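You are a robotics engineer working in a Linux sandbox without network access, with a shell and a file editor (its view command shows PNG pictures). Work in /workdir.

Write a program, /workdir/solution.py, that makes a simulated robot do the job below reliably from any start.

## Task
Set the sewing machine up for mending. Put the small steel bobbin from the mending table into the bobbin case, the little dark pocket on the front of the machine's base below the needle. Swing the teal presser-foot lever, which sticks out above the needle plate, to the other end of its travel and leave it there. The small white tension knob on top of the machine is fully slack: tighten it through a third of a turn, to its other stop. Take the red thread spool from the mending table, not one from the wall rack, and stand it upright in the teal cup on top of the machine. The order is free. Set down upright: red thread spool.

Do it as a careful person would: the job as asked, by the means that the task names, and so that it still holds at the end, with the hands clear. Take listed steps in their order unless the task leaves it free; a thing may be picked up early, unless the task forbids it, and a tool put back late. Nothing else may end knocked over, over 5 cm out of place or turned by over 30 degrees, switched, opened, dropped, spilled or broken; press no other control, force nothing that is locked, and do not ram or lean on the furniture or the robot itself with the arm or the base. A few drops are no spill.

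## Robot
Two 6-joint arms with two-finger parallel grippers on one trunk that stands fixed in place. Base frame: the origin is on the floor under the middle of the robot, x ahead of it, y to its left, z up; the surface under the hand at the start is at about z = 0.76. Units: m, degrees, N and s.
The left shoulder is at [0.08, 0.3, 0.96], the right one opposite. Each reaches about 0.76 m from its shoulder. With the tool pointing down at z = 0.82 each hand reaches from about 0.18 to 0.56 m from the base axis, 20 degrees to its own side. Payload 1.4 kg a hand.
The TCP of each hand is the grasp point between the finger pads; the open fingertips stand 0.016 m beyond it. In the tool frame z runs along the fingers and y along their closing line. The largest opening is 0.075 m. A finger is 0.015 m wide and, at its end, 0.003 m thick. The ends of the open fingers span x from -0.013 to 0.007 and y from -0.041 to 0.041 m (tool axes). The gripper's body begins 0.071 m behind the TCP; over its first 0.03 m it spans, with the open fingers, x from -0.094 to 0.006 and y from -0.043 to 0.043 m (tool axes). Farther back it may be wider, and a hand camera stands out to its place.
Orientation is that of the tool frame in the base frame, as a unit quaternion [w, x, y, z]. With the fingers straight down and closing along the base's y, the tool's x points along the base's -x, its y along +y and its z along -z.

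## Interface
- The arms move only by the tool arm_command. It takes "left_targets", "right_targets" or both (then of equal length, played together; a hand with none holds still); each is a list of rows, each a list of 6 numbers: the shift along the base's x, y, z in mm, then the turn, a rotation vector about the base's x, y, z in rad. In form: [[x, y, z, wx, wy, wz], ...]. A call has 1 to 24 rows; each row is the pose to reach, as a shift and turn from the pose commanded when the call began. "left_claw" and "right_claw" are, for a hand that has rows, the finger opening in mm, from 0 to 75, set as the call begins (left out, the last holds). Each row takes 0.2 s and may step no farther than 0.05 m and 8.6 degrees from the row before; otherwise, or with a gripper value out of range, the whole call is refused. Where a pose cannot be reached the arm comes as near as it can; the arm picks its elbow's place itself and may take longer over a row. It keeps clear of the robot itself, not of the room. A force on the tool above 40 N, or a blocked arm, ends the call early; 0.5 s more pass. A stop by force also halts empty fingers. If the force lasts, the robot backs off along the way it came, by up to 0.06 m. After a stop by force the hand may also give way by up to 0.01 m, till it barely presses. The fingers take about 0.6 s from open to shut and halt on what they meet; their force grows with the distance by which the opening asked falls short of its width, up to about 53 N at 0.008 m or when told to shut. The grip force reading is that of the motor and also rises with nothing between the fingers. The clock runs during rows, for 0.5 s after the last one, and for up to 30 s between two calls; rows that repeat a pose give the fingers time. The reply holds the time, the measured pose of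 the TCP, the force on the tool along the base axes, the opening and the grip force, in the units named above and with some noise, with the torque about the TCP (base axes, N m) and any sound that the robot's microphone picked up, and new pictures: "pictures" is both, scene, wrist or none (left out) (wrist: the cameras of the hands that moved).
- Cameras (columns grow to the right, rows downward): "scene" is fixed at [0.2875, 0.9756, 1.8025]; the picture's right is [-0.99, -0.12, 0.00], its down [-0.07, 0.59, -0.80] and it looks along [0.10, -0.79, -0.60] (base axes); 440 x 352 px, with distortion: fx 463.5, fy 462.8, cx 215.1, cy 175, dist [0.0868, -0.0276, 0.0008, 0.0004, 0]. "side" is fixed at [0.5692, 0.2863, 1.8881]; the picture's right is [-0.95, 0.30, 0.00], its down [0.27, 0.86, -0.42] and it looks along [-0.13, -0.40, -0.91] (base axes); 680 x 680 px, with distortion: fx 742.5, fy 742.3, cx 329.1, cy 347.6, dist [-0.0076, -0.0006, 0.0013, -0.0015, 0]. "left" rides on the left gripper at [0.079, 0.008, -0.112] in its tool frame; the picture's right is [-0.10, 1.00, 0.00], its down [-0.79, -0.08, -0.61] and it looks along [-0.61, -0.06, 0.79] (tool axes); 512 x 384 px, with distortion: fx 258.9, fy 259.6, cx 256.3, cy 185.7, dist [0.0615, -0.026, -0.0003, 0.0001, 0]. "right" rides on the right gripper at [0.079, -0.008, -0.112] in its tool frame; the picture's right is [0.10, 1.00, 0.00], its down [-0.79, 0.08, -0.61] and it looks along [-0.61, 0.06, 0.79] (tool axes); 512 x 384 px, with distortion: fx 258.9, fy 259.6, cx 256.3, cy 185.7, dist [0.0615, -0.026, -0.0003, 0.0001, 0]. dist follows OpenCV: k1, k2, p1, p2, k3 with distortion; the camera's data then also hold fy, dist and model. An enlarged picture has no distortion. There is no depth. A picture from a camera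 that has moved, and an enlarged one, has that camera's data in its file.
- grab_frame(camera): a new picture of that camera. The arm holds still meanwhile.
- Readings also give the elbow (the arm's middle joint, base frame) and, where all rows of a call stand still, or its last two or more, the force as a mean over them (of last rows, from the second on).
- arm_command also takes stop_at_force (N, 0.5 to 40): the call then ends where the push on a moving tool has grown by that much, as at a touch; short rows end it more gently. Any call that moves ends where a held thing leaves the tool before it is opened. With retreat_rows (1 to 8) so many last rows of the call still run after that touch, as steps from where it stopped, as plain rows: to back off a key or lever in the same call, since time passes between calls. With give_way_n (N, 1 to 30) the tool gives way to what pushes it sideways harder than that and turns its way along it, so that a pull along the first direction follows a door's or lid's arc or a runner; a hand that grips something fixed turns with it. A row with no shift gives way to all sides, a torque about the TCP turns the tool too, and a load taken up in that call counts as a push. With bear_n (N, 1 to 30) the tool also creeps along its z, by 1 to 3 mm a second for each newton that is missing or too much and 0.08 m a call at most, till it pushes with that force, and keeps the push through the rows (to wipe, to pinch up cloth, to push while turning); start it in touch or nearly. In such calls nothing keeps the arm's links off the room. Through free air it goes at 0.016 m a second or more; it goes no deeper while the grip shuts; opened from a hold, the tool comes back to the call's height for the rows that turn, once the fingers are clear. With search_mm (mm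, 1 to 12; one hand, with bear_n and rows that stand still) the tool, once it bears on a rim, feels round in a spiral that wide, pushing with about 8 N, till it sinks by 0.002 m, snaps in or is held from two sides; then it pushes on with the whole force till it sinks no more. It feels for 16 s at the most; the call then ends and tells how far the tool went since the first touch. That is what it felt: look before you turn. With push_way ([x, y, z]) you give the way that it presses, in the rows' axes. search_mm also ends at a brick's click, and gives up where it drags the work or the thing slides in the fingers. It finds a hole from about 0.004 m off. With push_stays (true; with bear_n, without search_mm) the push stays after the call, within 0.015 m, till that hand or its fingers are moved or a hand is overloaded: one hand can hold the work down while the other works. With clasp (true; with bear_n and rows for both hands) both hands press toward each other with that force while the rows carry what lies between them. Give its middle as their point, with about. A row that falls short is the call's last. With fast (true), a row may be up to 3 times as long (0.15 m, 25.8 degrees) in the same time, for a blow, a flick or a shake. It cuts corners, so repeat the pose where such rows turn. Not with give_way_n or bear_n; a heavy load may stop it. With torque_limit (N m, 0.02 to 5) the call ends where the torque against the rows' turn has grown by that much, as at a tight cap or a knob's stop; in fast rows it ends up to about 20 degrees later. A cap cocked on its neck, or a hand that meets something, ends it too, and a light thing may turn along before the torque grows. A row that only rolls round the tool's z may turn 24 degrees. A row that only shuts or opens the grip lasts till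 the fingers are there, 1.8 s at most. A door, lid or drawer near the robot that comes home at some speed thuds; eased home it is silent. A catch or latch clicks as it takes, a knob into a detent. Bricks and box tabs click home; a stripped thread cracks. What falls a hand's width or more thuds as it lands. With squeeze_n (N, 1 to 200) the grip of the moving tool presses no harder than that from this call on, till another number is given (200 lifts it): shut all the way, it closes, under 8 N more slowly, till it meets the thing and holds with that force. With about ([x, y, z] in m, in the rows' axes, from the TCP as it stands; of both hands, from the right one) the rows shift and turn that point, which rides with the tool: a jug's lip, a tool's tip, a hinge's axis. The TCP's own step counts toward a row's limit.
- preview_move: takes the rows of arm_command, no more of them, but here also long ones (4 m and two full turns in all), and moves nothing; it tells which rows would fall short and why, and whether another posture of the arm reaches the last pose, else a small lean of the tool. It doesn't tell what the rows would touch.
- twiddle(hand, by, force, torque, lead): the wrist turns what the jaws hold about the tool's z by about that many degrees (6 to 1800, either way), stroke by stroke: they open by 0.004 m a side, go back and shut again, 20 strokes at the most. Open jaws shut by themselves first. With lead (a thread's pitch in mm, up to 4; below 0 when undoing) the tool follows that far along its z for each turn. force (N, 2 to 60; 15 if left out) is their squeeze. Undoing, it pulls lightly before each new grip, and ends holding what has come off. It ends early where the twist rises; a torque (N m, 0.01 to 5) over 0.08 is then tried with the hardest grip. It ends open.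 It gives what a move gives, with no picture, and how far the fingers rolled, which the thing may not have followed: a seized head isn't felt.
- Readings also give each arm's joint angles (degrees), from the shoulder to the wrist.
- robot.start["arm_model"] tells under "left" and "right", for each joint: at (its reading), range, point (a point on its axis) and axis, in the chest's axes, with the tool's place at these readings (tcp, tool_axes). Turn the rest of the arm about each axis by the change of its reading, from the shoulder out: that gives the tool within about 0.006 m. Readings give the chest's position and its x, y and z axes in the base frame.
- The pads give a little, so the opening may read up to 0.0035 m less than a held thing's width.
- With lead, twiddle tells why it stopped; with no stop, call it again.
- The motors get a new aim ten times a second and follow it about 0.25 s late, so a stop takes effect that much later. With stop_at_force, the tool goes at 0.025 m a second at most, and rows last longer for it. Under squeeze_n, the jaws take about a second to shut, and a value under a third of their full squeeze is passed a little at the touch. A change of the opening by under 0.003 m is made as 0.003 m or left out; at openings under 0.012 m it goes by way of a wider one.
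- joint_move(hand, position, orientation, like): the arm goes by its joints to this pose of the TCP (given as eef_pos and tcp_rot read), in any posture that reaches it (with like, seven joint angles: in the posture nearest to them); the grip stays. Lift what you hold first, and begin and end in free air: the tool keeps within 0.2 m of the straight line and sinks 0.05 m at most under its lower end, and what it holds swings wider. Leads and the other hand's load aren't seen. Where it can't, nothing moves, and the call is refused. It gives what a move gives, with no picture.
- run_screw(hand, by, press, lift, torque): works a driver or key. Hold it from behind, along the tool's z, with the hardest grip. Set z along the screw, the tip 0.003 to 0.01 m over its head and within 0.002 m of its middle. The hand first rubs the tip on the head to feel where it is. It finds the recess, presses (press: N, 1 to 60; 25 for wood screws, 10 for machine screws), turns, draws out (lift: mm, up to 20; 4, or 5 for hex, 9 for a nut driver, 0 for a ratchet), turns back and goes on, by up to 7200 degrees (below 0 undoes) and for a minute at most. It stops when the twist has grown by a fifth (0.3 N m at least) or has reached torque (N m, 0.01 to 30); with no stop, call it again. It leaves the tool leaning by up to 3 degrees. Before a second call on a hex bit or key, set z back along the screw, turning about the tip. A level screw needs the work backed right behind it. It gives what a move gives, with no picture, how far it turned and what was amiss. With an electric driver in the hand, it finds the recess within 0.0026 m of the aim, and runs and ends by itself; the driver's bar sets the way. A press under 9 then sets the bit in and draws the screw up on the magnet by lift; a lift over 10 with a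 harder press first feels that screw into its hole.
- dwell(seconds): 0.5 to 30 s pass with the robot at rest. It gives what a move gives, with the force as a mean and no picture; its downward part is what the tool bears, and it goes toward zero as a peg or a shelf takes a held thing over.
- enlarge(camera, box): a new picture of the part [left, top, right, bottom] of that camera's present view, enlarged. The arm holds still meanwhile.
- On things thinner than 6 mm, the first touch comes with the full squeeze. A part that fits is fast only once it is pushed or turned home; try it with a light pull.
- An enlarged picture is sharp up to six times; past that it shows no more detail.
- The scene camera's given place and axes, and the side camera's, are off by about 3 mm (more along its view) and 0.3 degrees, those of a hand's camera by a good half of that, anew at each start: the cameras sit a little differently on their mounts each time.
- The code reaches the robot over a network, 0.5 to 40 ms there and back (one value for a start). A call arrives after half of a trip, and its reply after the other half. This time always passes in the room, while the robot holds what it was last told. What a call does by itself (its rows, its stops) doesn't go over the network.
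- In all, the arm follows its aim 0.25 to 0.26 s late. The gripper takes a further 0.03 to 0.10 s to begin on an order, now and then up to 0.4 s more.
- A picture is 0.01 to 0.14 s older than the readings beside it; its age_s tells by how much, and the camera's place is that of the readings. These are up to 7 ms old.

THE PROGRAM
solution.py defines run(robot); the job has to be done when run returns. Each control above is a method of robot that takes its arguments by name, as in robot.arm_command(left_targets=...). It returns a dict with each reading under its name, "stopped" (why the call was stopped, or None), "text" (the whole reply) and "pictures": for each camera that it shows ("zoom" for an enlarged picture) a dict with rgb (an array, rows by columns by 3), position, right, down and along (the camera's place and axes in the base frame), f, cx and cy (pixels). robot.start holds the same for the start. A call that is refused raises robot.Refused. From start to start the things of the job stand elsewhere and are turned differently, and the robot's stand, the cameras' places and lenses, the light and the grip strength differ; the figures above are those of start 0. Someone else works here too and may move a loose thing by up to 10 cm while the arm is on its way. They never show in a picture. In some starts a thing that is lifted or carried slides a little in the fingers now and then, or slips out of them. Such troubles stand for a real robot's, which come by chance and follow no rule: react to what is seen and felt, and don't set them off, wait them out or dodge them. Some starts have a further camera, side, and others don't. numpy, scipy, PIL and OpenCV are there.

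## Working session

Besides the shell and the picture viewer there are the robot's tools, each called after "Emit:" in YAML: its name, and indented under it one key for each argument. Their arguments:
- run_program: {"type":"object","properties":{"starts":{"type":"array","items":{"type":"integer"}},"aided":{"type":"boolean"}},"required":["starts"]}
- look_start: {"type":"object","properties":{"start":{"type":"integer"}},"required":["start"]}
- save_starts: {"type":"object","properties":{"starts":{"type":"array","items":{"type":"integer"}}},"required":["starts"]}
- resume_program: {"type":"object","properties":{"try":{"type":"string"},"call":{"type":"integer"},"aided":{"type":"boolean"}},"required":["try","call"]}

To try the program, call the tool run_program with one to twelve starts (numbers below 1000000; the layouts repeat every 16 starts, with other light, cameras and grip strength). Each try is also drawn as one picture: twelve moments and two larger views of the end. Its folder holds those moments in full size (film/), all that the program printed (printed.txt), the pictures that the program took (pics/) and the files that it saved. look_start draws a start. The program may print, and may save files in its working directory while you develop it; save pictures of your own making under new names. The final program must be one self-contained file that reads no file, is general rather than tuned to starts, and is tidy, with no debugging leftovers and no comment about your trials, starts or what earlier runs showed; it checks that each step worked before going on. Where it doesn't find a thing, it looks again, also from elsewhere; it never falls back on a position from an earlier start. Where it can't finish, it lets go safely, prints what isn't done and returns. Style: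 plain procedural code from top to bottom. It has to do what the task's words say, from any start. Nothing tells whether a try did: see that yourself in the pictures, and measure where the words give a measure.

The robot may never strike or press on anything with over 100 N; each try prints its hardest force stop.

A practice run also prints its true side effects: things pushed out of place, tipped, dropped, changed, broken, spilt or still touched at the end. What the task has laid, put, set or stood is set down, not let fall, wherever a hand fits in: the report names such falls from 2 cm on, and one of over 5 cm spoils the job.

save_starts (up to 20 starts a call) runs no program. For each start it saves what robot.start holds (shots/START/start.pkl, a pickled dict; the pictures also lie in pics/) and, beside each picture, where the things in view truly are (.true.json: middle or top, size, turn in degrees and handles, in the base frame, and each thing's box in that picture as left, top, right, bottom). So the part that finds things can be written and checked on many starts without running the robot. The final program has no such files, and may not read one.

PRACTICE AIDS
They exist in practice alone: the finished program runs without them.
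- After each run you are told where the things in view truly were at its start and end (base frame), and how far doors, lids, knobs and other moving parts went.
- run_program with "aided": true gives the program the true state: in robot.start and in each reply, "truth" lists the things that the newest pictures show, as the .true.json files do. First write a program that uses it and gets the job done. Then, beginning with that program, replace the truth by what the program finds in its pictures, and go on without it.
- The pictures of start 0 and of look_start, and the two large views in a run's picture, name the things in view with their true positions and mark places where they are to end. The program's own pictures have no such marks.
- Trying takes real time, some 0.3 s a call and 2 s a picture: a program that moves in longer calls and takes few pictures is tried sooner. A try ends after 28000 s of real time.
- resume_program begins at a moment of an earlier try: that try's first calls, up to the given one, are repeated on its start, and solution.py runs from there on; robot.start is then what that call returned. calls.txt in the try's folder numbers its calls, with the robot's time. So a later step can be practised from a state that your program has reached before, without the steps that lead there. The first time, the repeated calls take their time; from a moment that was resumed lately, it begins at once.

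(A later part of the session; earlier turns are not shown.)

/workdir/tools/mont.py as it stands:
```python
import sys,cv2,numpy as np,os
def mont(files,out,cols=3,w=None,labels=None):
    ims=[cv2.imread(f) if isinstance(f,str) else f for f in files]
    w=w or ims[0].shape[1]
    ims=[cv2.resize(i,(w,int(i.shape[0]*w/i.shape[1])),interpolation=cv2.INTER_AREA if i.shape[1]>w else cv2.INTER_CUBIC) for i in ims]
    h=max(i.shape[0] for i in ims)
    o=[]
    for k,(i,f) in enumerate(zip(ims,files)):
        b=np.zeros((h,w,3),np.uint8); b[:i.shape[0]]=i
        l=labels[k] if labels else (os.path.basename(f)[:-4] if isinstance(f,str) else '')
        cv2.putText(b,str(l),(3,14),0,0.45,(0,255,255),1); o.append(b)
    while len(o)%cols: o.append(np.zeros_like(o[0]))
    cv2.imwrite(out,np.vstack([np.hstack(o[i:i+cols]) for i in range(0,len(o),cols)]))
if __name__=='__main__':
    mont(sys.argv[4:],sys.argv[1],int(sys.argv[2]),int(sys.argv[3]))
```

```bash
cd /workdir && cat src/b_vision.py src/c_arm.py
```

```text
# ---------------------------------------------------------------- pictures and outline matching

def project(picture, points):
    """Pixels of points that are given in the camera's frame."""
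    return points[..., :2] / np.maximum(points[..., 2:], 1e-3) * picture.focal + picture.centre


def sample(image, pixels):
    pixels = np.atleast_2d(pixels[..., 0]), np.atleast_2d(pixels[..., 1])
    return cv2.remap(image, pixels[0].astype("f4"), pixels[1].astype("f4"), cv2.INTER_LINEAR,
                     borderMode=cv2.BORDER_REPLICATE)


def colour_channels(rgb):
    image = cv2.GaussianBlur(rgb.astype("f4"), (0, 0), 0.8)
    some = image[::4, ::4].reshape(-1, 3)
    neutral = (some.mean(1) > 90) & (np.ptp(some, axis=1) < 0.22 * some.mean(1))
    white = np.median(some[neutral], 0) if neutral.mean() > 0.03 else np.full(3, 160.0)
    red, green, blue = cv2.split(image * (160 / white).astype("f4"))
    light = (red + green + blue) / 3
    return {"teal": np.clip(np.minimum((green + blue) / 2 - red, 2 * (green - red)), 0, None),
            "red": np.clip(red - green - 1.3 * np.abs(green - blue), 0, None),
            "green": 1.5 * np.clip(green - np.maximum(red, blue), 0, None),
            "plain": -np.abs((green + blue) / 2 - red),
            "dark": -light, "seam": light}


def prepare(raw):
    """An undistorted picture with its camera's data; blind marks pixels that are not to be used."""
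    rgb = raw["rgb"]
    height, width = rgb.shape[:2]
    focal, centre = np.array([raw["f"], raw.get("fy", raw["f"])]), np.array([raw["cx"], raw["cy"]])
    blind = np.zeros((height, width), "f4")
    if raw.get("dist") is not None:
        lens = np.array([[focal[0], 0, centre[0]], [0, focal[1], centre[1]], [0, 0, 1]])
        u, v = cv2.initUndistortRectifyMap(lens, np.array(raw["dist"], float), None, lens,
                                           (width, height), cv2.CV_32FC1)
        rgb = cv2.remap(rgb, u, v, cv2.INTER_CUBIC, borderMode=cv2.BORDER_REPLICATE)
        blind[(u < 1) | (v < 1) | (u > width - 2) | (v > height - 2)] = 1
    blind[[0, 1, -2, -1], :] = blind[:, [0, 1, -2, -1]] = 1
    pose = frame(raw["position"])
    pose[:3, :3] = Rotation.from_matrix(np.c_[raw["right"], raw["down"], raw["along"]]).as_matrix()
    return Record(rgb=rgb, focal=focal, centre=centre, pose=pose, blind=blind,
                  channels=colour_channels(rgb))


def cover(picture, view, bodies, margin=0):
    """The pixels that convex bodies cover; view leads from their frame to the camera's."""
    mask = np.zeros(picture.blind.shape, "u1")
    for body in bodies:
        points = apply(view, body)
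        if (points[:, 2] > 0.01).sum() > 2:
            pixels = np.clip(project(picture, points[points[:, 2] > 0.01]), -9000, 9000)
            cv2.fillConvexPoly(mask, cv2.convexHull(pixels.round().astype("i4")), 1)
    return cv2.dilate(mask, np.ones((2 * margin + 1,) * 2, "u1")).astype("f4")


def blinded(picture, mask):
    return Record(**dict(vars(picture), blind=np.maximum(picture.blind, mask)))


def behind_blocks(eye, points, blocks):
    """Which points are hidden from the eye by convex blocks that are given by their faces."""
    hidden = np.zeros(len(points), bool)
    for planes in blocks:
        slopes = (eye - points) @ planes[:, :3].T + 1e-12
        cuts = -(points @ planes[:, :3].T + planes[:, 3] + 0.0002) / slopes
        hidden |= np.where(slopes < 0, cuts, 0).max(1).clip(0) < np.where(slopes > 0, cuts, 1).min(1).clip(None, 1)
    return hidden


def outline(picture, view, shapes, blocks, spacing=6.0, border=0):
    """Points along the shapes' silhouettes: (channel, points, outward normals in the picture)."""
    eye = inverse(view)[:3, 3]
    size = np.array(picture.blind.shape[::-1])
    result = []
    for channel, body in shapes:
        towards = np.clip(eye, body.min(0), body.max(0)) - eye
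        flat = np.ptp(body, axis=0) == 0
        if length(towards) < 0.005 or (flat.sum() == 1 and abs(towards[flat][0]) < 0.2 * length(towards)):
            continue
        ring = body
        if len(body) > 2:
            across = np.linalg.svd(towards[None])[2][1]
            axes = np.array([across, np.cross(towards / length(towards), across)])
            seen = (body - eye) @ axes.T / ((body - eye) @ towards)[:, None]
            hull = cv2.convexHull((seen * 100).astype("f4"), returnPoints=False)[:, 0]
            ring = body[np.r_[hull, hull[0]]]
        run = np.r_[0, np.cumsum(length(np.diff(ring, axis=0), axis=1))]
        along = np.linspace(0, run[-1], 500)
        points = np.array([np.interp(along, run, column) for column in ring.T]).T
        in_camera = apply(view, points)
        pixels = project(picture, in_camera)
        steps = np.diff(pixels, axis=0)
        usable = (in_camera[1:, 2] > 0.03) & (np.abs(pixels[1:] - size / 2) < size / 2 + border).all(1)
        usable &= ~behind_blocks(eye, points[1:], blocks)
        if not border:
            usable &= sample(picture.blind, pixels[1:])[0] == 0
        travelled = np.cumsum(length(steps, axis=1) * usable)
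        chosen = np.flatnonzero(np.diff(travelled // np.clip(travelled[-1] / 16, 2.0, spacing))) + 1
        if len(chosen):
            normals = steps[chosen][:, ::-1] * [1, -1] / length(steps[chosen], axis=1)[:, None]
            result.append((channel, (points[chosen] + points[chosen + 1]) / 2, normals))
    return result


def find_edges(picture, channel, pixels, normals, reach):
    """The best edge within reach along each normal, and whether it is a clear one."""
    offsets = np.arange(-reach - 2, reach + 2.01, 0.5)
    lines = pixels[:, None] + offsets[None, :, None] * normals[:, None]
    aside = normals[:, None, ::-1] * [1.5, -1.5]
    profile = sum(sample(picture.channels[channel], lines + k * aside) for k in (-1, 0, 1)) / 3
    if channel == "seam":
        strength, least = np.minimum(profile[:, :-6], profile[:, 6:]) - profile[:, 3:-3], 3
    else:
        strength, least = profile[:, :-6] - profile[:, 6:], 8
    offsets = offsets[3:-3]
    best = np.argmax((strength * (1 - 0.4 * (offsets / reach) ** 2))[:, 1:-1], 1) + 1
    for _ in range(3):
        before, peak, after = (strength[np.arange(len(best)), best + k] for k in (-1, 0, 1))
        best = np.clip(best + (after > peak) - (before > peak), 1, len(offsets) - 2)
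    before, peak, after = (strength[np.arange(len(best)), best + k] for k in (-1, 0, 1))
    fine = np.clip((before - after) / np.minimum(before - 2 * peak + after, -1e-6), -1, 1) / 4
    found = pixels + (offsets[best] + fine)[:, None] * normals
    clear = (peak > least) & (peak >= before) & (peak >= after) & (sample(picture.blind, found)[0] == 0)
    return found, clear


def twists(view_of, values):
    """How the shapes shift and turn in their own frame with each of the values."""
    back = inverse(view_of(values))
    return np.array([difference(back @ view_of(values + 1e-5 * unit), np.eye(4)) / 1e-5
                     for unit in np.eye(len(values))]).T


def search_widely(picture, shapes, blocks, view_of, mean, covariance, tries):
    """Likely values, found by scoring random guesses against ever less blurred edges."""
    view, random = view_of(mean), np.random.default_rng(tries)
    parts = outline(picture, view, [s for s in shapes if s[0] != "seam"], blocks, 10.0, 80)
    root = np.linalg.cholesky(covariance)
    twist = twists(view_of, mean) @ root
    basis = np.linalg.svd(twist, full_matrices=False)[2]
    guesses = random.standard_normal((tries, len(basis))) * 1.2
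    for blur, spread in ((7, 0.25), (4, 0.1), (2, 0.04), (1.2, 0.0)):
        moves = guesses @ basis @ twist.T
        turns = view[:3, :3] @ Rotation.from_rotvec(moves[:, 3:]).as_matrix()
        shifts = apply(view, moves[:, :3])
        score, slopes = -0.3 * (guesses ** 2).sum(1), {}
        for channel, points, normals in parts:
            if channel not in slopes:
                soft = cv2.GaussianBlur(picture.channels[channel], (0, 0), blur)
                slopes[channel] = [cv2.Sobel(soft, -1, *way) * (1 - picture.blind) * blur / 96
                                   for way in ((1, 0), (0, 1))]
            pixels = project(picture, points @ turns.transpose(0, 2, 1) + shifts[:, None])
            fall = -sum(sample(slope, pixels) * n for slope, n in zip(slopes[channel], normals.T))
            score += np.clip(fall, 0, 1).sum(1) * (0.4 if channel in ("dark", "plain") else 1.0)
        best = guesses[np.argsort(-score)[:60]]
        guesses = np.vstack([best, np.repeat(best, 40, 0) + spread * random.standard_normal((2400, len(basis)))])
    return mean + root @ (best[0] @ basis)


def match(picture, shapes, blocks, view_of, mean, covariance, tries=0, reach=8):
    """Update a belief about some values so that the shapes, seen by view_of(values), fit the picture.

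    The result tells how many outline points lie on an edge (hits) and which share of all they are.
    """
    values = search_widely(picture, shapes, blocks, view_of, mean, covariance, tries) if tries else mean
    twist = twists(view_of, values)
    prior = information = inverse(covariance)
    hits = total = 0
    for reach in (reach, 0.6 * reach + 1, 3.0, 3.0):
        view = view_of(values)
        parts = outline(picture, view, shapes, blocks)
        if not parts:
            break
        edges = [find_edges(picture, channel, project(picture, apply(view, points)), normals, reach)
                 for channel, points, normals in parts]
        points, normals = (np.vstack([part[k] for part in parts]) for k in (1, 2))
        found, clear = (np.concatenate([edge[k] for edge in edges]) for k in (0, 1))
        for _ in range(4):
            view = view_of(values)
            seen = apply(view, points)
            miss = ((found - project(picture, seen)) * normals).sum(1)
            scale = picture.focal[0] / np.maximum(seen[:, 2], 0.02)
            slope = np.c_[normals, -(normals * seen[:, :2]).sum(1) / seen[:, 2]] * scale[:, None]
            slope = slope @ view[:3, :3]
            jacobian = np.c_[slope, np.cross(points, slope)] @ twist
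            weight = clear / (1 + (3 * miss / reach) ** 2) ** 2 / (0.8 + (0.0004 * scale) ** 2)
            information = prior + jacobian.T @ (jacobian * weight[:, None])
            values = values + np.linalg.solve(information, jacobian.T @ (weight * miss) - prior @ (values - mean))
        hits, total = (clear & (np.abs(miss) < 1.0 + 0.0002 * scale)).sum(), len(miss)
    return Record(values=values, covariance=inverse(information), hits=hits, share=hits / max(total, 1),
                  surprise=np.sqrt((values - mean) @ prior @ (values - mean)))


# ---------------------------------------------------------------- where an arm truly is
# An arm's belief holds the errors of its readings: joint offsets, flex under the arm's weight,
# the place of its base, its camera's mount, and a play in the joints that changes as it moves.

OFFSET, FLEX, BASE, MOUNT, PLAY = slice(0, 6), slice(6, 12), slice(12, 15), slice(15, 21), slice(21, 27)
THING = slice(27, 30)
PLAY_SPREAD = np.radians([0.2, 0.1, 0.15, 0.2, 0.2, 0.15])
LINK_MASSES = np.array([1.4, 1.0, 0.45, 0.35, 0.6])
FRICTION_LAG = np.radians([0.25, 0.8, 0.55, 0.45, 0.45, 0.35])


def chain(arm, angles):
    """The tool's pose and the joints' points and axes, in the base frame."""
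    pose, points, axes = np.eye(4), [], []
    for point, axis, turn in zip(arm.points, arm.axes, angles - arm.rest):
        points.append(apply(pose, point))
        axes.append(pose[:3, :3] @ axis)
        step = frame(turn=axis * turn)
        step[:3, 3] = point - step[:3, :3] @ point
        pose = pose @ step
    return pose @ arm.tool, np.array(points), np.array(axes)


def tool_jacobian(arm, angles):
    pose, points, axes = chain(arm, angles)
    return np.vstack([np.cross(axes, pose[:3, 3] - points).T, axes.T])


def base_pose(arm, angles, belief):
    """Where the tool truly is in the base frame when the joints read these angles."""
    tool, points, axes = chain(arm, angles)
    centres = np.array([(points[1] + points[2]) / 2, (points[2] + points[3]) / 2, points[4], points[5],
                        apply(tool, (-0.04, 0, -0.085))])
    carried = np.triu(np.ones((6, 5)), -1) * LINK_MASSES
    levers = carried @ centres - carried.sum(1)[:, None] * points
    torques = 9.81 * (levers[:, 0] * axes[:, 1] - levers[:, 1] * axes[:, 0])
    errors = belief[OFFSET] + belief[PLAY] + belief[FLEX] * torques
    return frame(belief[BASE]) @ chain(arm, angles + errors)[0]


def tool_pose(arm, belief=None):
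    """Where the tool truly is in the machine's frame."""
    return inverse(arm.machine) @ base_pose(arm, arm.angles, arm.belief if belief is None else belief)


def solve(arm, pose_of, goal, angles):
    """Joint angles near the given ones at which pose_of gives the goal, or None."""
    for _ in range(40):
        miss = difference(goal, pose_of(angles))
        if length(miss) < 2e-5:
            return angles
        step = np.linalg.lstsq(tool_jacobian(arm, angles), miss, rcond=1e-3)[0]
        angles = angles + step / max(1, np.abs(step).max() / 0.3)
    return None


def posture(arm, goal, angles=None):
    """The readings at which the tool is at a goal in the machine's frame; None if out of easy reach."""
    angles = solve(arm, lambda q: base_pose(arm, q, arm.belief), arm.machine @ goal,
                   arm.angles if angles is None else angles)
    if angles is None or (angles < arm.limits[:, 0]).any() or (angles > arm.limits[:, 1]).any():
        return None
    return angles


def take_readings(arm, reply):
    w, x, y, z = reply[arm.side + "_tcp_rot"]
    arm.read_pose = frame(reply[arm.side + "_eef_pos"], Rotation.from_quat([x, y, z, w]).as_rotvec())
    arm.gap = reply[arm.side + "_finger_gap"]
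    coarse = np.radians(reply[arm.side + "_joint angles"])[arm.joints]
    fine = solve(arm, lambda q: chain(arm, q)[0], arm.read_pose, coarse)
    angles = coarse if fine is None else fine
    keep = np.ones(len(arm.belief))
    keep[PLAY] = 0.97 * np.exp(-np.abs(angles - arm.angles).max() / np.radians(12))
    arm.angles, arm.belief, arm.covariance = angles, arm.belief * keep, arm.covariance * np.outer(keep, keep)
    arm.covariance[PLAY, PLAY] += np.diag((1 - keep[PLAY] ** 2) * PLAY_SPREAD ** 2)


def new_arm(robot, side, machine):
    start, model = robot.start, robot.start["arm_model"][side]
    chest = frame(start["chest position"], Rotation.from_matrix(np.transpose(start["chest axes"])).as_rotvec())
    joints = np.flatnonzero(length(model["axis"], axis=1) > 0.5)
    axes = np.array(model["axis"])[joints] @ chest[:3, :3].T
    limits = np.radians(np.array(model["range"])[joints] + [4, -4])
    limits[2, 0] = np.radians(26)
    belief = np.zeros(30)
    belief[OFFSET], belief[FLEX] = np.radians([[0, -2, 0.8, 0, 0, 0], [0, 0.07, 0.14, 0.42, 0, 0]])
    spread = np.r_[np.radians([1.2, 1.2, 1.2, 4, 2.5, 3, 0.01, 0.04, 0.06, 0.15, 0.3, 0.3]), [0.006] * 3,
                   0.0015, 0.0015, 0.0025, [0.003] * 3, PLAY_SPREAD, [1] * 3]
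    arm = Record(robot=robot, side=side, machine=machine, joints=joints, limits=limits,
                 points=apply(chest, np.array(model["point"])[joints]), axes=axes / length(axes, axis=1)[:, None],
                 rest=np.radians(model["at"])[joints], angles=np.radians(model["at"])[joints],
                 tool=chest @ frame(model["tcp"], Rotation.from_matrix(np.transpose(model["tool_axes"])).as_rotvec()),
                 belief=belief, covariance=np.diag(spread ** 2), lag=np.array([-FRICTION_LAG, FRICTION_LAG]),
                 load=None)
    take_readings(arm, start)
    arm.command = arm.read_pose
    arm.rest_pose = shifted(arm.read_pose, (-0.05, 0, 0.1), (0, -0.35, 0))
    # In the arm's first pose the place of the TCP is read about right, whatever the offsets are.
    arm.belief[BASE] = difference(arm.read_pose, base_pose(arm, arm.angles, arm.belief))[:3]
    coupling = np.eye(30)
    coupling[BASE, OFFSET] = -tool_jacobian(arm, arm.angles)[:3]
    arm.covariance = coupling @ arm.covariance @ coupling.T
    return arm


def camera_view(arm, picture, belief):
    """The transform from the machine's frame to that of the hand's camera."""
    return inverse(tool_pose(arm, belief) @ camera_mount(arm, picture, belief))


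def camera_mount(arm, picture, belief):
    return inverse(arm.read_pose) @ picture.pose @ frame(belief[MOUNT][:3], belief[MOUNT][3:])


def without_gripper(arm, picture, more=()):
    bodies = gripper_bodies(arm.gap) + list(more)
    return blinded(picture, cover(picture, inverse(camera_mount(arm, picture, arm.belief)), bodies, 1))


def find_fingers(arm, picture):
    """Learn from the open fingers' outline how the camera sits on the hand."""
    fit = match(picture, finger_tips(arm.gap), [], lambda belief: inverse(camera_mount(arm, picture, belief)),
                arm.belief, arm.covariance)
    if fit.hits >= 14 and fit.surprise < 5:
        arm.belief, arm.covariance = fit.values, fit.covariance


def find_machine(arm, picture, tries=0):
    """Learn from the machine's outline where the hand is; tells whether it was seen clearly."""
    held = [apply(arm.load.pose, bulk(arm.load.thing, 0.003))] if arm.load else []
    fit = match(without_gripper(arm, picture, held), MACHINE, MACHINE_BLOCKS,
                lambda belief: camera_view(arm, picture, belief), arm.belief, arm.covariance, tries)
    clear = fit.hits >= (60 if tries else 15) and fit.share > (0.4 if tries else 0.3) and fit.surprise < 6
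    if clear:
        arm.belief, arm.covariance = fit.values, fit.covariance
    return clear
```

```bash
cd /workdir && cat src/d_motion.py src/e_table.py
```

```text
# ---------------------------------------------------------------- moving and looking

def play(arm, commands, **options):
    """Send tool poses to the arm as rows."""
    for first in range(0, len(commands), 24):
        part = commands[first:first + 24]
        rows = [(difference(pose, arm.command) * np.repeat([1000, 1], 3)).tolist() for pose in part]
        reply = arm.robot.arm_command(**{arm.side + "_targets": rows}, **options)
        take_readings(arm, reply)
        arm.command = arm.read_pose if reply["stopped"] else part[-1]
        if reply["stopped"]:
            raise Trouble(f"the {arm.side} arm was stopped: {reply['stopped']}")


def follow(arm, postures, free=True):
    """Lead the joints through postures, each commanded ahead by what its friction holds it back."""
    path = np.array([arm.angles] + postures)
    way, commands = np.zeros(6), []
    for row in range(1, len(path)):
        for joint, ahead in enumerate((path[row:] - path[row - 1]).T):
            moving = ahead[np.abs(ahead) > np.radians(0.08)]
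            way[joint] = np.sign(moving[0]) if len(moving) else way[joint]
        lead = (arm.lag[0] * (1 - way) + arm.lag[1] * (1 + way)) / 2
        commands.append(chain(arm, path[row] + lead)[0])
    play(arm, commands + commands[-1:])
    behind = path[-1] - arm.angles
    if free:
        for joint in np.flatnonzero(way):
            arm.lag[int(way[joint] > 0), joint] += 0.5 * np.clip(behind[joint], -0.01, 0.01)
    return behind


def way_points(start, goal, step):
    """Poses along the straight line from start to goal, about a step apart."""
    change = difference(goal, start)
    count = int(max(length(change[:3]), 0.25 * length(change[3:])) / step) + 1
    return [shifted(start, change[:3] * part, change[3:] * part) for part in np.arange(1, count + 1) / count]


def plan(arm, goals, step=0.025):
    """The postures along straight lines through the goals, or None if one is out of reach."""
    postures = [arm.angles]
    for start, goal in zip([tool_pose(arm)] + goals, goals):
        for pose in way_points(start, goal, step):
            postures.append(posture(arm, pose, postures[-1]))
            if postures[-1] is None:
                return None
    return postures[1:]


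def move(arm, *goals, step=0.025, free=True):
    postures = plan(arm, list(goals), step)
    if postures is None:
        raise Trouble(f"the {arm.side} arm does not reach")
    return follow(arm, postures, free)


def settle(arm, goal, point=(0, 0, 0), tolerance=0.001):
    """Bring a point of the tool to where the goal has it, mostly by the light joints of the wrist."""
    for _ in range(6):
        pose = tool_pose(arm)
        miss = np.r_[apply(goal, point) - apply(pose, point), difference(goal, pose)[3:]]
        if length(miss[:3]) < tolerance:
            break
        jacobian = np.kron(np.eye(2), arm.machine[:3, :3].T) @ tool_jacobian(arm, arm.angles)
        jacobian[:3] += np.cross(jacobian[3:].T, pose[:3, :3] @ point).T
        weights = np.repeat([1, 0.03], 3)
        effort = np.diag([0.04, 0.08, 0.06, 0.01, 0.01, 0.02])
        change = np.linalg.lstsq(np.vstack([jacobian * weights[:, None], effort]),
                                 np.r_[miss * weights, np.zeros(6)], rcond=None)[0]
        follow(arm, [arm.angles + change * part for part in (0.5, 1)])
    return length(apply(goal, point) - apply(tool_pose(arm), point))


def set_grip(arm, opening, squeeze=200):
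    """Open or shut the fingers (metres) while the arm holds still; gives the gap they come to."""
    play(arm, [arm.command] * 7, squeeze_n=squeeze, **{arm.side + "_claw": 1000 * opening})
    return arm.gap


def snapshot(robot, camera):
    return prepare(robot.grab_frame(camera=camera)["pictures"][camera])


def close_up(robot, camera, picture, point, radius):
    """An enlargement round a point that is given in the frame of the picture's camera."""
    size = np.array(picture.blind.shape[::-1])
    half = size / size[1] * np.clip(radius * picture.focal[0] / max(point[2], 0.02), size[1] / 10, size[1] / 2.2)
    middle = np.clip(project(picture, point), half, size - half)
    box = np.r_[middle - half, middle + half].round().astype(int).tolist()
    return prepare(robot.enlarge(camera=camera, box=box)["pictures"]["zoom"])


def look(arm, tries=0):
    """Take a picture with the hand's camera and learn from the machine in it where the hand is."""
    picture = snapshot(arm.robot, arm.side)
    picture.placed = find_machine(arm, picture, tries)
    return picture


def look_closer(arm, picture, place, radius):
    point = apply(camera_view(arm, picture, arm.belief), place)
    closer = close_up(arm.robot, arm.side, picture, point, radius)
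    closer.placed = find_machine(arm, closer)
    return closer


# ---------------------------------------------------------------- finding loose things on the table

CELL = 0.002
TABLE_GRID = np.stack(np.meshgrid(np.arange(-0.36, -0.07, CELL), np.arange(-0.44, 0.48, CELL), [0.0],
                                  indexing="ij"), -1)[:, :, 0]


def coloured(picture, colour):
    """The pixels that are red, grey or white."""
    light = picture.channels["seam"] + 5
    if colour == "red":
        return picture.channels["red"] > 0.4 * light
    return (-picture.channels["plain"] < 0.22 * light) & (light > (135 if colour == "white" else 30))


def spots(picture, view, colour, height, radius, least):
    """Places on the table over which a round spot of a colour lies at that height, the clearest first."""
    pixels = project(picture, apply(view, TABLE_GRID + height * UP))
    machine = cover(picture, view, [body for _, body in MACHINE] + [CASE], 1)
    seen = 1 - sample(np.maximum(picture.blind, machine), pixels)
    found = sample(coloured(picture, colour).astype("f4"), pixels) * seen
    span = np.arange(-15, 16) * CELL / radius
    distance = np.hypot(*np.meshgrid(span, span))
    disc, ring = distance < 0.85, abs(distance - 1.55) < 0.25
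    disc_found, disc_seen, ring_found, ring_seen = (cv2.filter2D(image, -1, kernel / kernel.sum())
                                                    for kernel in (disc, ring) for image in (found, seen))
    score = disc_found / (disc_seen + 0.01) - ring_found / (ring_seen + 0.01)
    score = cv2.GaussianBlur(score * (disc_seen > 0.7) * (ring_seen > 0.4), (0, 0), 1)
    peaks = (score > least) & (score == cv2.dilate(score, np.ones((21, 21), "u1")))
    return TABLE_GRID[peaks][np.argsort(-score[peaks])]


def on_table(values):
    """The pose of a thing that stands on the table."""
    return frame((values[0], values[1], 0))


def search_picture(robot, camera, picture, view, thing, hide=lambda picture: picture):
    """The place of a thing, if an enlargement of one of the likely spots shows its outline."""
    for place in spots(hide(picture), view, thing.colour, *thing.spot, 0.45)[:4]:
        middle = apply(view, place + thing.spot[0] * UP)
        closer = hide(close_up(robot, camera, picture, middle, 0.06))
        closer_view = inverse(closer.pose) @ picture.pose @ view
        spread = np.diag([0.3 * thing.height] * 2 + [1]) ** 2
        fit = match(closer, thing.shapes, thing.blocks, lambda values: closer_view @ on_table(values), place, spread, 3000, 5)
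        print("  candidate", camera, thing.name, place * 1000, fit.values * 1000, fit.hits, round(fit.share, 2))
        if fit.share > 0.5 and fit.hits >= 10:
            return fit.values
    return None


def survey(arm, thing):
    """Look over the table for a thing; gives its place and the boxes of what else stands about."""
    sign = 1 if arm.side == "left" else -1
    place, boxes = None, []
    for y, yaw in ((0.13, 0), (0.0, -20), (0.23, 0), (-0.1, -30), (0.08, 25)):
        pose = hand_pose((-0.26, sign * y + 0.02, 0.2), sign * yaw, 15)
        if plan(arm, [pose]) is None:
            continue
        move(arm, pose)
        for camera in [arm.side] + fixed_cameras(arm.robot):
            if camera == arm.side:
                picture = look(arm)
                view, hide = camera_view(arm, picture, arm.belief), lambda picture: without_gripper(arm, picture)
            else:
                picture = snapshot(arm.robot, camera)
                view, hide = inverse(picture.pose) @ arm.machine, lambda picture: picture
            for other, colour in ((SPOOL, "white"), (BOBBIN, "grey")):
                boxes += [[spot - other.radius * (1 - UP), spot + other.radius * (1 - UP) + other.height * UP]
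                          for spot in spots(hide(picture), view, colour, other.height, other.radius, 0.7)]
            if place is None:
                place = search_picture(arm.robot, camera, picture, view, thing, hide)
        if place is not None:
            return place, [box for box in boxes if length(np.mean(box, 0)[:2] - place[:2]) > 0.022]
    raise Trouble(f"the {thing.name} is not to be seen on the table")


def fixed_cameras(robot):
    return [camera for camera in ("side", "scene") if camera in robot.start["pictures"]]


def track(arm, thing, tries=0):
    """Refine the belief about the hand and a thing on the table; tells whether the thing is still there."""
    picture = look(arm)
    middle = apply(on_table(arm.belief[THING]), thing.height / 2 * UP)
    closer = without_gripper(arm, look_closer(arm, picture, middle, 0.02 + thing.height / 2))
    fit = match(closer, thing.shapes, thing.blocks, lambda belief: camera_view(arm, closer, belief) @ on_table(belief[THING]),
                arm.belief, arm.covariance, tries, 10)
    there = fit.share > 0.45 and fit.hits >= 8 and fit.surprise < 5
    print("  track", thing.name, fit.values[THING][:2] * 1000, fit.hits, round(fit.share, 2), round(fit.surprise, 1), picture.placed)
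    if there:
        arm.belief, arm.covariance = fit.values, fit.covariance
    return there
```

```bash
cd /workdir && cat src/f_job.py; cat tools/build.py tools/logwrap.py tools/replay.py tools/dev.py
```

```text
# ---------------------------------------------------------------- getting ready

def find_machine_frame(robot):
    """The machine's frame in the base frame."""
    ahead, spread = np.array([0.64, -0.03, TABLE_HEIGHT, 0]), np.diag([0.06, 0.1, 0.004, 0.12]) ** 2
    for tries in (20000, 30000, 45000, 60000):
        for camera in fixed_cameras(robot):
            picture = snapshot(robot, camera)
            fit = match(picture, MACHINE, MACHINE_BLOCKS,
                        lambda values: inverse(picture.pose) @ frame(values[:3], values[3] * UP), ahead, spread, tries, 5)
            if fit.hits >= 50 and fit.share > 0.42:
                return frame(fit.values[:3], fit.values[3] * UP)
    raise Trouble("the sewing machine is not to be seen")


def heading(arm, place):
    """The direction from the arm's shoulder to a place, in degrees."""
    way = place - apply(inverse(arm.machine), arm.points[0])
    return np.degrees(np.arctan2(way[1], way[0]))


def standby(arm, height=0.25, tilt=42):
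    """A pose in free air in front of the machine."""
    place = np.array([-0.25, 0.14 if arm.side == "left" else -0.07, height])
    return hand_pose(place, 0.7 * heading(arm, place), tilt)


def park(arm):
    move(arm, inverse(arm.machine) @ arm.rest_pose)


def calibrate(arm):
    """Show the machine to the hand's camera from a few poses."""
    seen = 0
    for height, tilt in ((0.25, 42), (0.32, 58), (0.2, 30), (0.27, 35), (0.22, 50)):
        move(arm, standby(arm, height, tilt))
        seen += look(arm, 0 if seen else 20000).placed
        if seen == 2:
            return
    raise Trouble(f"the {arm.side} camera does not make out the machine")


def backed(pose, back, up):
    """The pose drawn back from where the fingers point, and raised."""
    way = pose[:3, 2] * (1 - UP)
    return shifted(pose, up * UP - back * way / length(way))


# ---------------------------------------------------------------- the tension knob

def knob_pose(yaw, tilt):
    way = frame(turn=np.radians(yaw) * UP)[:3, 0]
    return hand_pose(KNOB + 0.005 * way + 0.004 * UP, yaw, tilt, TIP)


def knob_stroke(arm):
    """The widest clockwise stroke round the knob that the arm manages: (worth, tilt, first yaw, last yaw)."""
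    options = [(0, 0, 0, 0)]
    yaws = np.arange(35, -36, -5) if arm.side == "left" else np.arange(45, -26, -5)
    for tilt in (60, 66, 72, 78, 84):
        reached = [yaw for yaw in yaws if posture(arm, shifted(knob_pose(yaw, tilt), 0.025 * UP)) is not None]
        if reached:
            options.append((reached[0] - reached[-1] - 0.3 * (tilt - 60), tilt, reached[0], reached[-1]))
    return max(options)


def turn_knob(arms):
    arm = max(arms, key=knob_stroke)
    _, tilt, first, last = knob_stroke(arm)
    print("knob", arm.side, tilt, first, last)
    facing = np.clip(heading(arm, KNOB), last, first)
    hover = backed(knob_pose(facing, tilt), 0.07, 0.025)
    move(arm, standby(arm), backed(hover, 0.06, 0.02))
    DEV_KNOB(arm, facing)
    set_grip(arm, 0.05)
    left = POINTER_SLACK - POINTER_TIGHT + 20
    while left > 0:
        move(arm, hover)
        look_closer(arm, look(arm), KNOB, 0.09)
        move(arm, backed(knob_pose(facing, tilt), 0.015, 0.02))
        move(arm, *[shifted(knob_pose(yaw, tilt), 0.02 * UP) for yaw in np.linspace(facing, first, 5)])
        look(arm)
        move(arm, knob_pose(first, tilt), step=0.005)
        settle(arm, knob_pose(first, tilt), TIP, 0.0015)
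        look(arm)
        print("  gap", set_grip(arm, 0, 10))
        end = max(last, first - left)
        behind = move(arm, *[knob_pose(yaw, tilt) for yaw in np.linspace(first, end, 16)], free=False)
        print("  turned", first - end, "behind", np.degrees(behind), difference(knob_pose(end, tilt), tool_pose(arm)) * [1000, 1000, 1000, 57, 57, 57], arm.gap)
        left -= first - end
        set_grip(arm, 0.05)
        move(arm, shifted(knob_pose(end, tilt), 0.022 * UP), step=0.008)
        move(arm, hover, backed(hover, 0.06, 0.02))
        DEV_KNOB(arm, facing)
    move(arm, standby(arm))
    park(arm)


def DEV_KNOB(arm, facing):
    here = tool_pose(arm)
    for up in (0.1, 0.085, 0.07):
        pose = backed(hand_pose(KNOB, facing, 55), 0.09, up)
        if plan(arm, [pose]) is not None:
            move(arm, pose)
            look_closer(arm, look(arm), KNOB + 0.015 * UP, 0.03)
            move(arm, here)
            break
    for camera in fixed_cameras(arm.robot):
        picture = snapshot(arm.robot, camera)
        close_up(arm.robot, camera, picture, apply(inverse(picture.pose) @ arm.machine, KNOB), 0.03)


# ---------------------------------------------------------------- the presser-foot lever

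def lever_frame(angle):
    return frame(LEVER_PIVOT, (0, -np.radians(angle), 0))


def lever_angle(arm, expected):
    """How far the lever is swung down, in degrees; None if it is not made out."""
    picture = look(arm)
    closer = look_closer(arm, picture, apply(lever_frame(expected), (-LEVER_LENGTH, 0, 0)), 0.06)
    view = camera_view(arm, closer, arm.belief)
    fit = match(without_gripper(arm, closer), PADDLE, [], lambda values: view @ frame(values[1:]) @ lever_frame(values[0]),
                np.array([expected, 0, 0, 0]), np.diag([20, 0.001, 0.001, 0.001]) ** 2, 3000, 5)
    print("  lever", fit.values * [1, 1000, 1000, 1000], fit.hits, round(fit.share, 2))
    return fit.values[0] if fit.share > 0.5 else None


def swing_lever(arm):
    def pressing(angle, above=0.0):
        return hand_pose(apply(lever_frame(angle), (-LEVER_LENGTH, 0, 0.0034 + above)), -10, 60, TIP)
    watching = backed(pressing(0), 0.07, 0.03)
    move(arm, standby(arm), watching)
    set_grip(arm, 0, 20)
    for beyond in (4, 7, 10):
        lever_angle(arm, 0)
        move(arm, pressing(0, 0.012))
        settle(arm, pressing(0, 0.012), TIP, 0.002)
        behind = move(arm, *map(pressing, np.linspace(0, LEVER_TRAVEL + beyond, 14)), step=0.006, free=False)
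        print("  behind", np.degrees(behind), difference(pressing(LEVER_TRAVEL + beyond), tool_pose(arm))[:3] * 1000)
        move(arm, backed(pressing(LEVER_TRAVEL, 0.015), 0.02, 0), watching)
        angle = lever_angle(arm, LEVER_TRAVEL)
        if angle is not None and angle > LEVER_TRAVEL - 2.5:
            return move(arm, standby(arm))
    raise Trouble("the lever did not go to its end")


# ---------------------------------------------------------------- the spool and the bobbin

def clearance(pose, opening, boxes):
    """The least distance between the hand with its camera and some boxes."""
    camera = solid(0, (-10, rounded(-15, 15, -170, -140)), (95, rounded(-22, 22, -140, -100)))
    parts = np.linspace(0, 1, 9)[:, None, None, None]
    points = np.vstack([(body * parts + body[:, None] * (1 - parts)).reshape(-1, 3)
                        for body in gripper_bodies(opening) + [camera]])
    points, boxes = apply(pose, points), np.array(boxes)
    return length(np.maximum(0, np.maximum(boxes[:, :1] - points, points - boxes[:, 1:])), axis=2).min()


def grasp_pose(arm, thing, yaw, tilt):
    return hand_pose(apply(on_table(arm.belief[THING]), thing.grip_height * UP), yaw, tilt, thing.grip_point)


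APPROACH = ((0.05, 0.085), (0.03, 0.035), (0.0, 0.0))


def best_yaw(arm, thing, tilt, boxes):
    """The heading from which the hand gets at the thing with room to spare."""
    boxes = boxes + [[body.min(0), body.max(0)] for body in MACHINE_BOXES + [CASE]]
    natural, options = heading(arm, on_table(arm.belief[THING])[:3, 3]), []
    for offset in range(-70, 71, 5):
        poses = [backed(grasp_pose(arm, thing, natural + offset, tilt), *offsets) for offsets in APPROACH]
        if all(posture(arm, pose) is not None for pose in poses):
            room = min(clearance(pose, thing.opening, boxes) for pose in poses)
            options.append((min(room, 0.025) - 0.0001 * abs(offset), room, natural + offset))
    if not options or max(options)[1] <= 0:
        raise Trouble(f"the hand cannot get at the {thing.name}")
    print("  yaw", natural, max(options))
    return max(options)[2]


def holding(arm):
    least, most = arm.load.thing.widths
    return least < arm.gap < most


def pick_up(arm, thing, tilt):
    """Take a thing from the table; tells whether it is in the hand."""
    set_grip(arm, thing.opening)
    place, boxes = survey(arm, thing)
    arm.belief[THING] = place
    arm.covariance[THING] = arm.covariance[:, THING] = 0
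    arm.covariance[THING, THING] = np.diag([0.008, 0.008, 1]) ** 2
    yaw = best_yaw(arm, thing, tilt, boxes)
    for stage, offsets in enumerate(APPROACH):
        move(arm, backed(grasp_pose(arm, thing, yaw, tilt), *offsets), step=0.008 if stage else 0.025)
        if not track(arm, thing, 0 if stage else 3000):
            move(arm, backed(grasp_pose(arm, thing, yaw, tilt), *APPROACH[0]))
            return False
    print("  settle", 1000 * settle(arm, grasp_pose(arm, thing, yaw, tilt), thing.grip_point))
    print("  gap", set_grip(arm, 0, 30))
    pose = inverse(tool_pose(arm)) @ on_table(arm.belief[THING]) @ frame(turn=np.radians(yaw) * UP)
    pose[1, 3] -= apply(pose, thing.grip_height * UP)[1]
    arm.load = Record(thing=thing, pose=pose)
    DEV_LOAD(arm)
    move(arm, shifted(tool_pose(arm), 0.02 * UP), step=0.006, free=False)
    DEV_LOAD(arm)
    move(arm, shifted(tool_pose(arm), 0.06 * UP))
    return holding(arm)


def DEV_LOAD(arm):
    thing = arm.load.thing
    look_closer(arm, look(arm), apply(tool_pose(arm) @ arm.load.pose, (thing.height / 2 - 0.01) * UP), 0.025 + thing.height / 2)
    print("  load", apply(tool_pose(arm) @ arm.load.pose, np.zeros(3)) * 1000, arm.gap)


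def put_in(arm, yaw, tilt, final):
    thing = arm.load.thing

    def over(height):
        return hand_pose(thing.floor + height * UP, yaw, tilt, arm.load.pose[:3, 3])
    near = backed(over(thing.depth), 0.06, 0.03)
    front = near.copy()
    front[0, 3] = min(-0.17, near[0, 3])
    move(arm, front)
    DEV_LOAD(arm)
    move(arm, near)
    DEV_LOAD(arm)
    move(arm, over(thing.depth + 0.012), step=0.012)
    DEV_LOAD(arm)
    print("  settle", 1000 * settle(arm, over(thing.depth + 0.005), arm.load.pose[:3, 3]))
    DEV_LOAD(arm)
    behind = move(arm, over(final), step=0.003, free=False)
    print("  behind", np.degrees(behind))
    DEV_LOAD(arm)
    print("  gap", set_grip(arm, arm.gap + (0.006 if thing is BOBBIN else 0.02)))
    arm.load = None
    move(arm, backed(tool_pose(arm), 0.0, 0.02), step=0.005, free=False)
    move(arm, near)
    look_closer(arm, look(arm), thing.floor + thing.height / 2 * UP, 0.05)
    move(arm, front, standby(arm))


def place_spool(arm):
    yaw = heading(arm, CUP_FLOOR)
    tilt = next(tilt for tilt in range(56, 90, 2)
                if posture(arm, hand_pose(CUP_FLOOR + 0.085 * UP, yaw, tilt, SPOOL.grip_point)) is not None)
    print("spool", yaw, tilt)
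    for _ in range(3):
        if pick_up(arm, SPOOL, min(tilt, 62)):
            put_in(arm, yaw, tilt, -0.001)
            return


def place_bobbin(arm):
    for _ in range(3):
        if pick_up(arm, BOBBIN, 48):
            put_in(arm, -5, 48, 0.007)
            return


def run(robot):
    machine = find_machine_frame(robot)
    left, right = arms = [new_arm(robot, side, machine) for side in ("left", "right")]
    for arm in arms:
        find_fingers(arm, prepare(robot.start["pictures"][arm.side]))
        park(arm)
    for arm in arms:
        calibrate(arm)
        park(arm)
    place_spool(right)
    park(right)
    swing_lever(left)
    place_bobbin(left)
    park(left)
import sys; sys.path.insert(0,'/workdir/tools')
from dev import source
s=source()
args=sys.argv[1:]
if args and args[0]!='final':
    for a in args:
        if a!='log': s+='\n\n'+open(a).read()
    s+='\n\n'+open('/workdir/tools/logwrap.py').read()
import time; b=time.strftime('%d%H%M%S'); s=s.replace("name='start',","name='start', build='%s',"%b); open('/workdir/builds/%s.py'%b,'w').write(s)
open('/workdir/solution.py','w').write(s); compile(s,'solution.py','exec'); print(len(s.splitlines()),'lines')
import pickle, traceback
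np.set_printoptions(suppress=True, linewidth=200, precision=1)
_LOG = []
class _Robot:
    def __init__(self, robot):
        self.robot, self.start, self.Refused = robot, robot.start, robot.Refused
        _LOG.append(dict(name='start', args={}, reply=robot.start))
    def __getattr__(self, name):
        def call(**k):
            r = getattr(self.robot, name)(**k)
            kept = dict(r)
            if kept.get('pictures'):
                kept['pictures'] = {n: dict(p, rgb=None, png=cv2.imencode('.png', p['rgb'])[1]) for n, p in r['pictures'].items()}
            _LOG.append(dict(name=name, args=k, reply=kept))
            return r
        return call
_run = run
def run(robot):
    try:
        _run(_Robot(robot))
    except Exception:
        traceback.print_exc(file=__import__('sys').stdout)
    finally:
        pickle.dump(_LOG, open('log.pkl', 'wb'))
from dev import *
import io,contextlib
class End(Exception): pass
class Fake:
    class Refused(Exception): pass
    def __init__(s,L): s.L=L; s.i=0; s.start=L[0]['reply']
    def __getattr__(s,name):
        def call(**k):
            s.i+=1
            if s.i>=len(s.L) or s.L[s.i]['name']!=name: raise End('%d %s'%(s.i,name))
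            return s.L[s.i]['reply']
        return call
def rundir(run): return sorted(glob.glob(f'/workdir/runs/{run}*'))[0]
def loadlog(run):
    L=pickle.load(open(rundir(run)+'/log.pkl','rb'))
    for e in L:
        for p in (e['reply'].get('pictures') or {}).values():
            if p['rgb'] is None: p['rgb']=cv2.imdecode(p['png'],1)
    return L
def replay(run,text=None,quiet=True):
    L=loadlog(run); d=rundir(run)
    if text is None:
        f=d+'/solution.py' if os.path.exists(d+'/solution.py') else '/workdir/builds/'+L[0].get('build','last')+'.py'
        text=open(f).read().split('import pickle, traceback')[0]
    C=core(text); F=Fake(L); M=[]; m0=C.match
    def match(picture,shapes,blocks,view_of,mean,cov,*a,**k):
        r=m0(picture,shapes,blocks,view_of,mean,cov,*a,**k)
        M.append(C.Record(call=F.i,who=sys._getframe(1).f_code.co_name,picture=picture,shapes=shapes,blocks=blocks,view=view_of(r.values),view0=view_of(mean),fit=r)); return r
    C.match=match; out=io.StringIO()
    with contextlib.redirect_stdout(out):
        try: C.run(F)
        except End as e: print('END',e)
    if not quiet: print(out.getvalue())
    return C,L,M
def show(C,M,cols=4,w=470,out='/workdir/tmp/m.png',flip=True):
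    ims=[overlay(C,m.picture,m.view,m.shapes,m.blocks) for m in M]
    mont([i[::-1,::-1].copy() if flip else i for i in ims],out,cols,w,['%d %s h%d s%.2f'%(m.call,m.who,m.fit.hits,m.fit.share) for m in M])
def pics(L,calls,cols=4,w=470,out='/workdir/tmp/m.png'):
    ims=[];lab=[]
    for i in calls:
        for n,p in (L[i]['reply'].get('pictures') or {}).items():
            cam=L[i]['args'].get('camera',n); im=p['rgb'][...,::-1]
            ims.append((im[::-1,::-1] if cam in('left','right') else im).copy()); lab.append('%d %s'%(i,cam))
    mont(ims,out,cols,w,lab)
import sys,os,pickle,glob,json,numpy as np,cv2
sys.path.insert(0,'/workdir/tools')
from mont import mont
np.set_printoptions(suppress=True,linewidth=200,precision=2)
def source(): return ''.join(open(f).read() for f in sorted(glob.glob('/workdir/src/[a-z]_*.py')))
class NS: pass
def core(text=None):
    m=NS(); exec(compile(text or source(),'core','exec'),m.__dict__); return m
def overlay(C,pic,view,shapes,blocks=(),k=1):
    im=cv2.resize(pic.rgb[...,::-1],None,fx=k,fy=k,interpolation=cv2.INTER_CUBIC)
    for ch,P,N in C.outline(pic,view,shapes,blocks):
        uv=C.project(pic,C.apply(view,P)); f,ok=C.find_edges(pic,ch,uv,N,3.)
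        for u,g,ff in zip(uv,ok,f): cv2.circle(im,tuple(((u+.5)*k-.5).round().astype(int)),1,(0,255,0) if g and np.linalg.norm(ff-u)<1.3 else (0,0,255),-1)
    cs,_=cv2.findContours(cv2.resize(pic.blind.astype('u1'),None,fx=k,fy=k),1,1); cv2.drawContours(im,cs,-1,(255,128,0),1)
    return im
```

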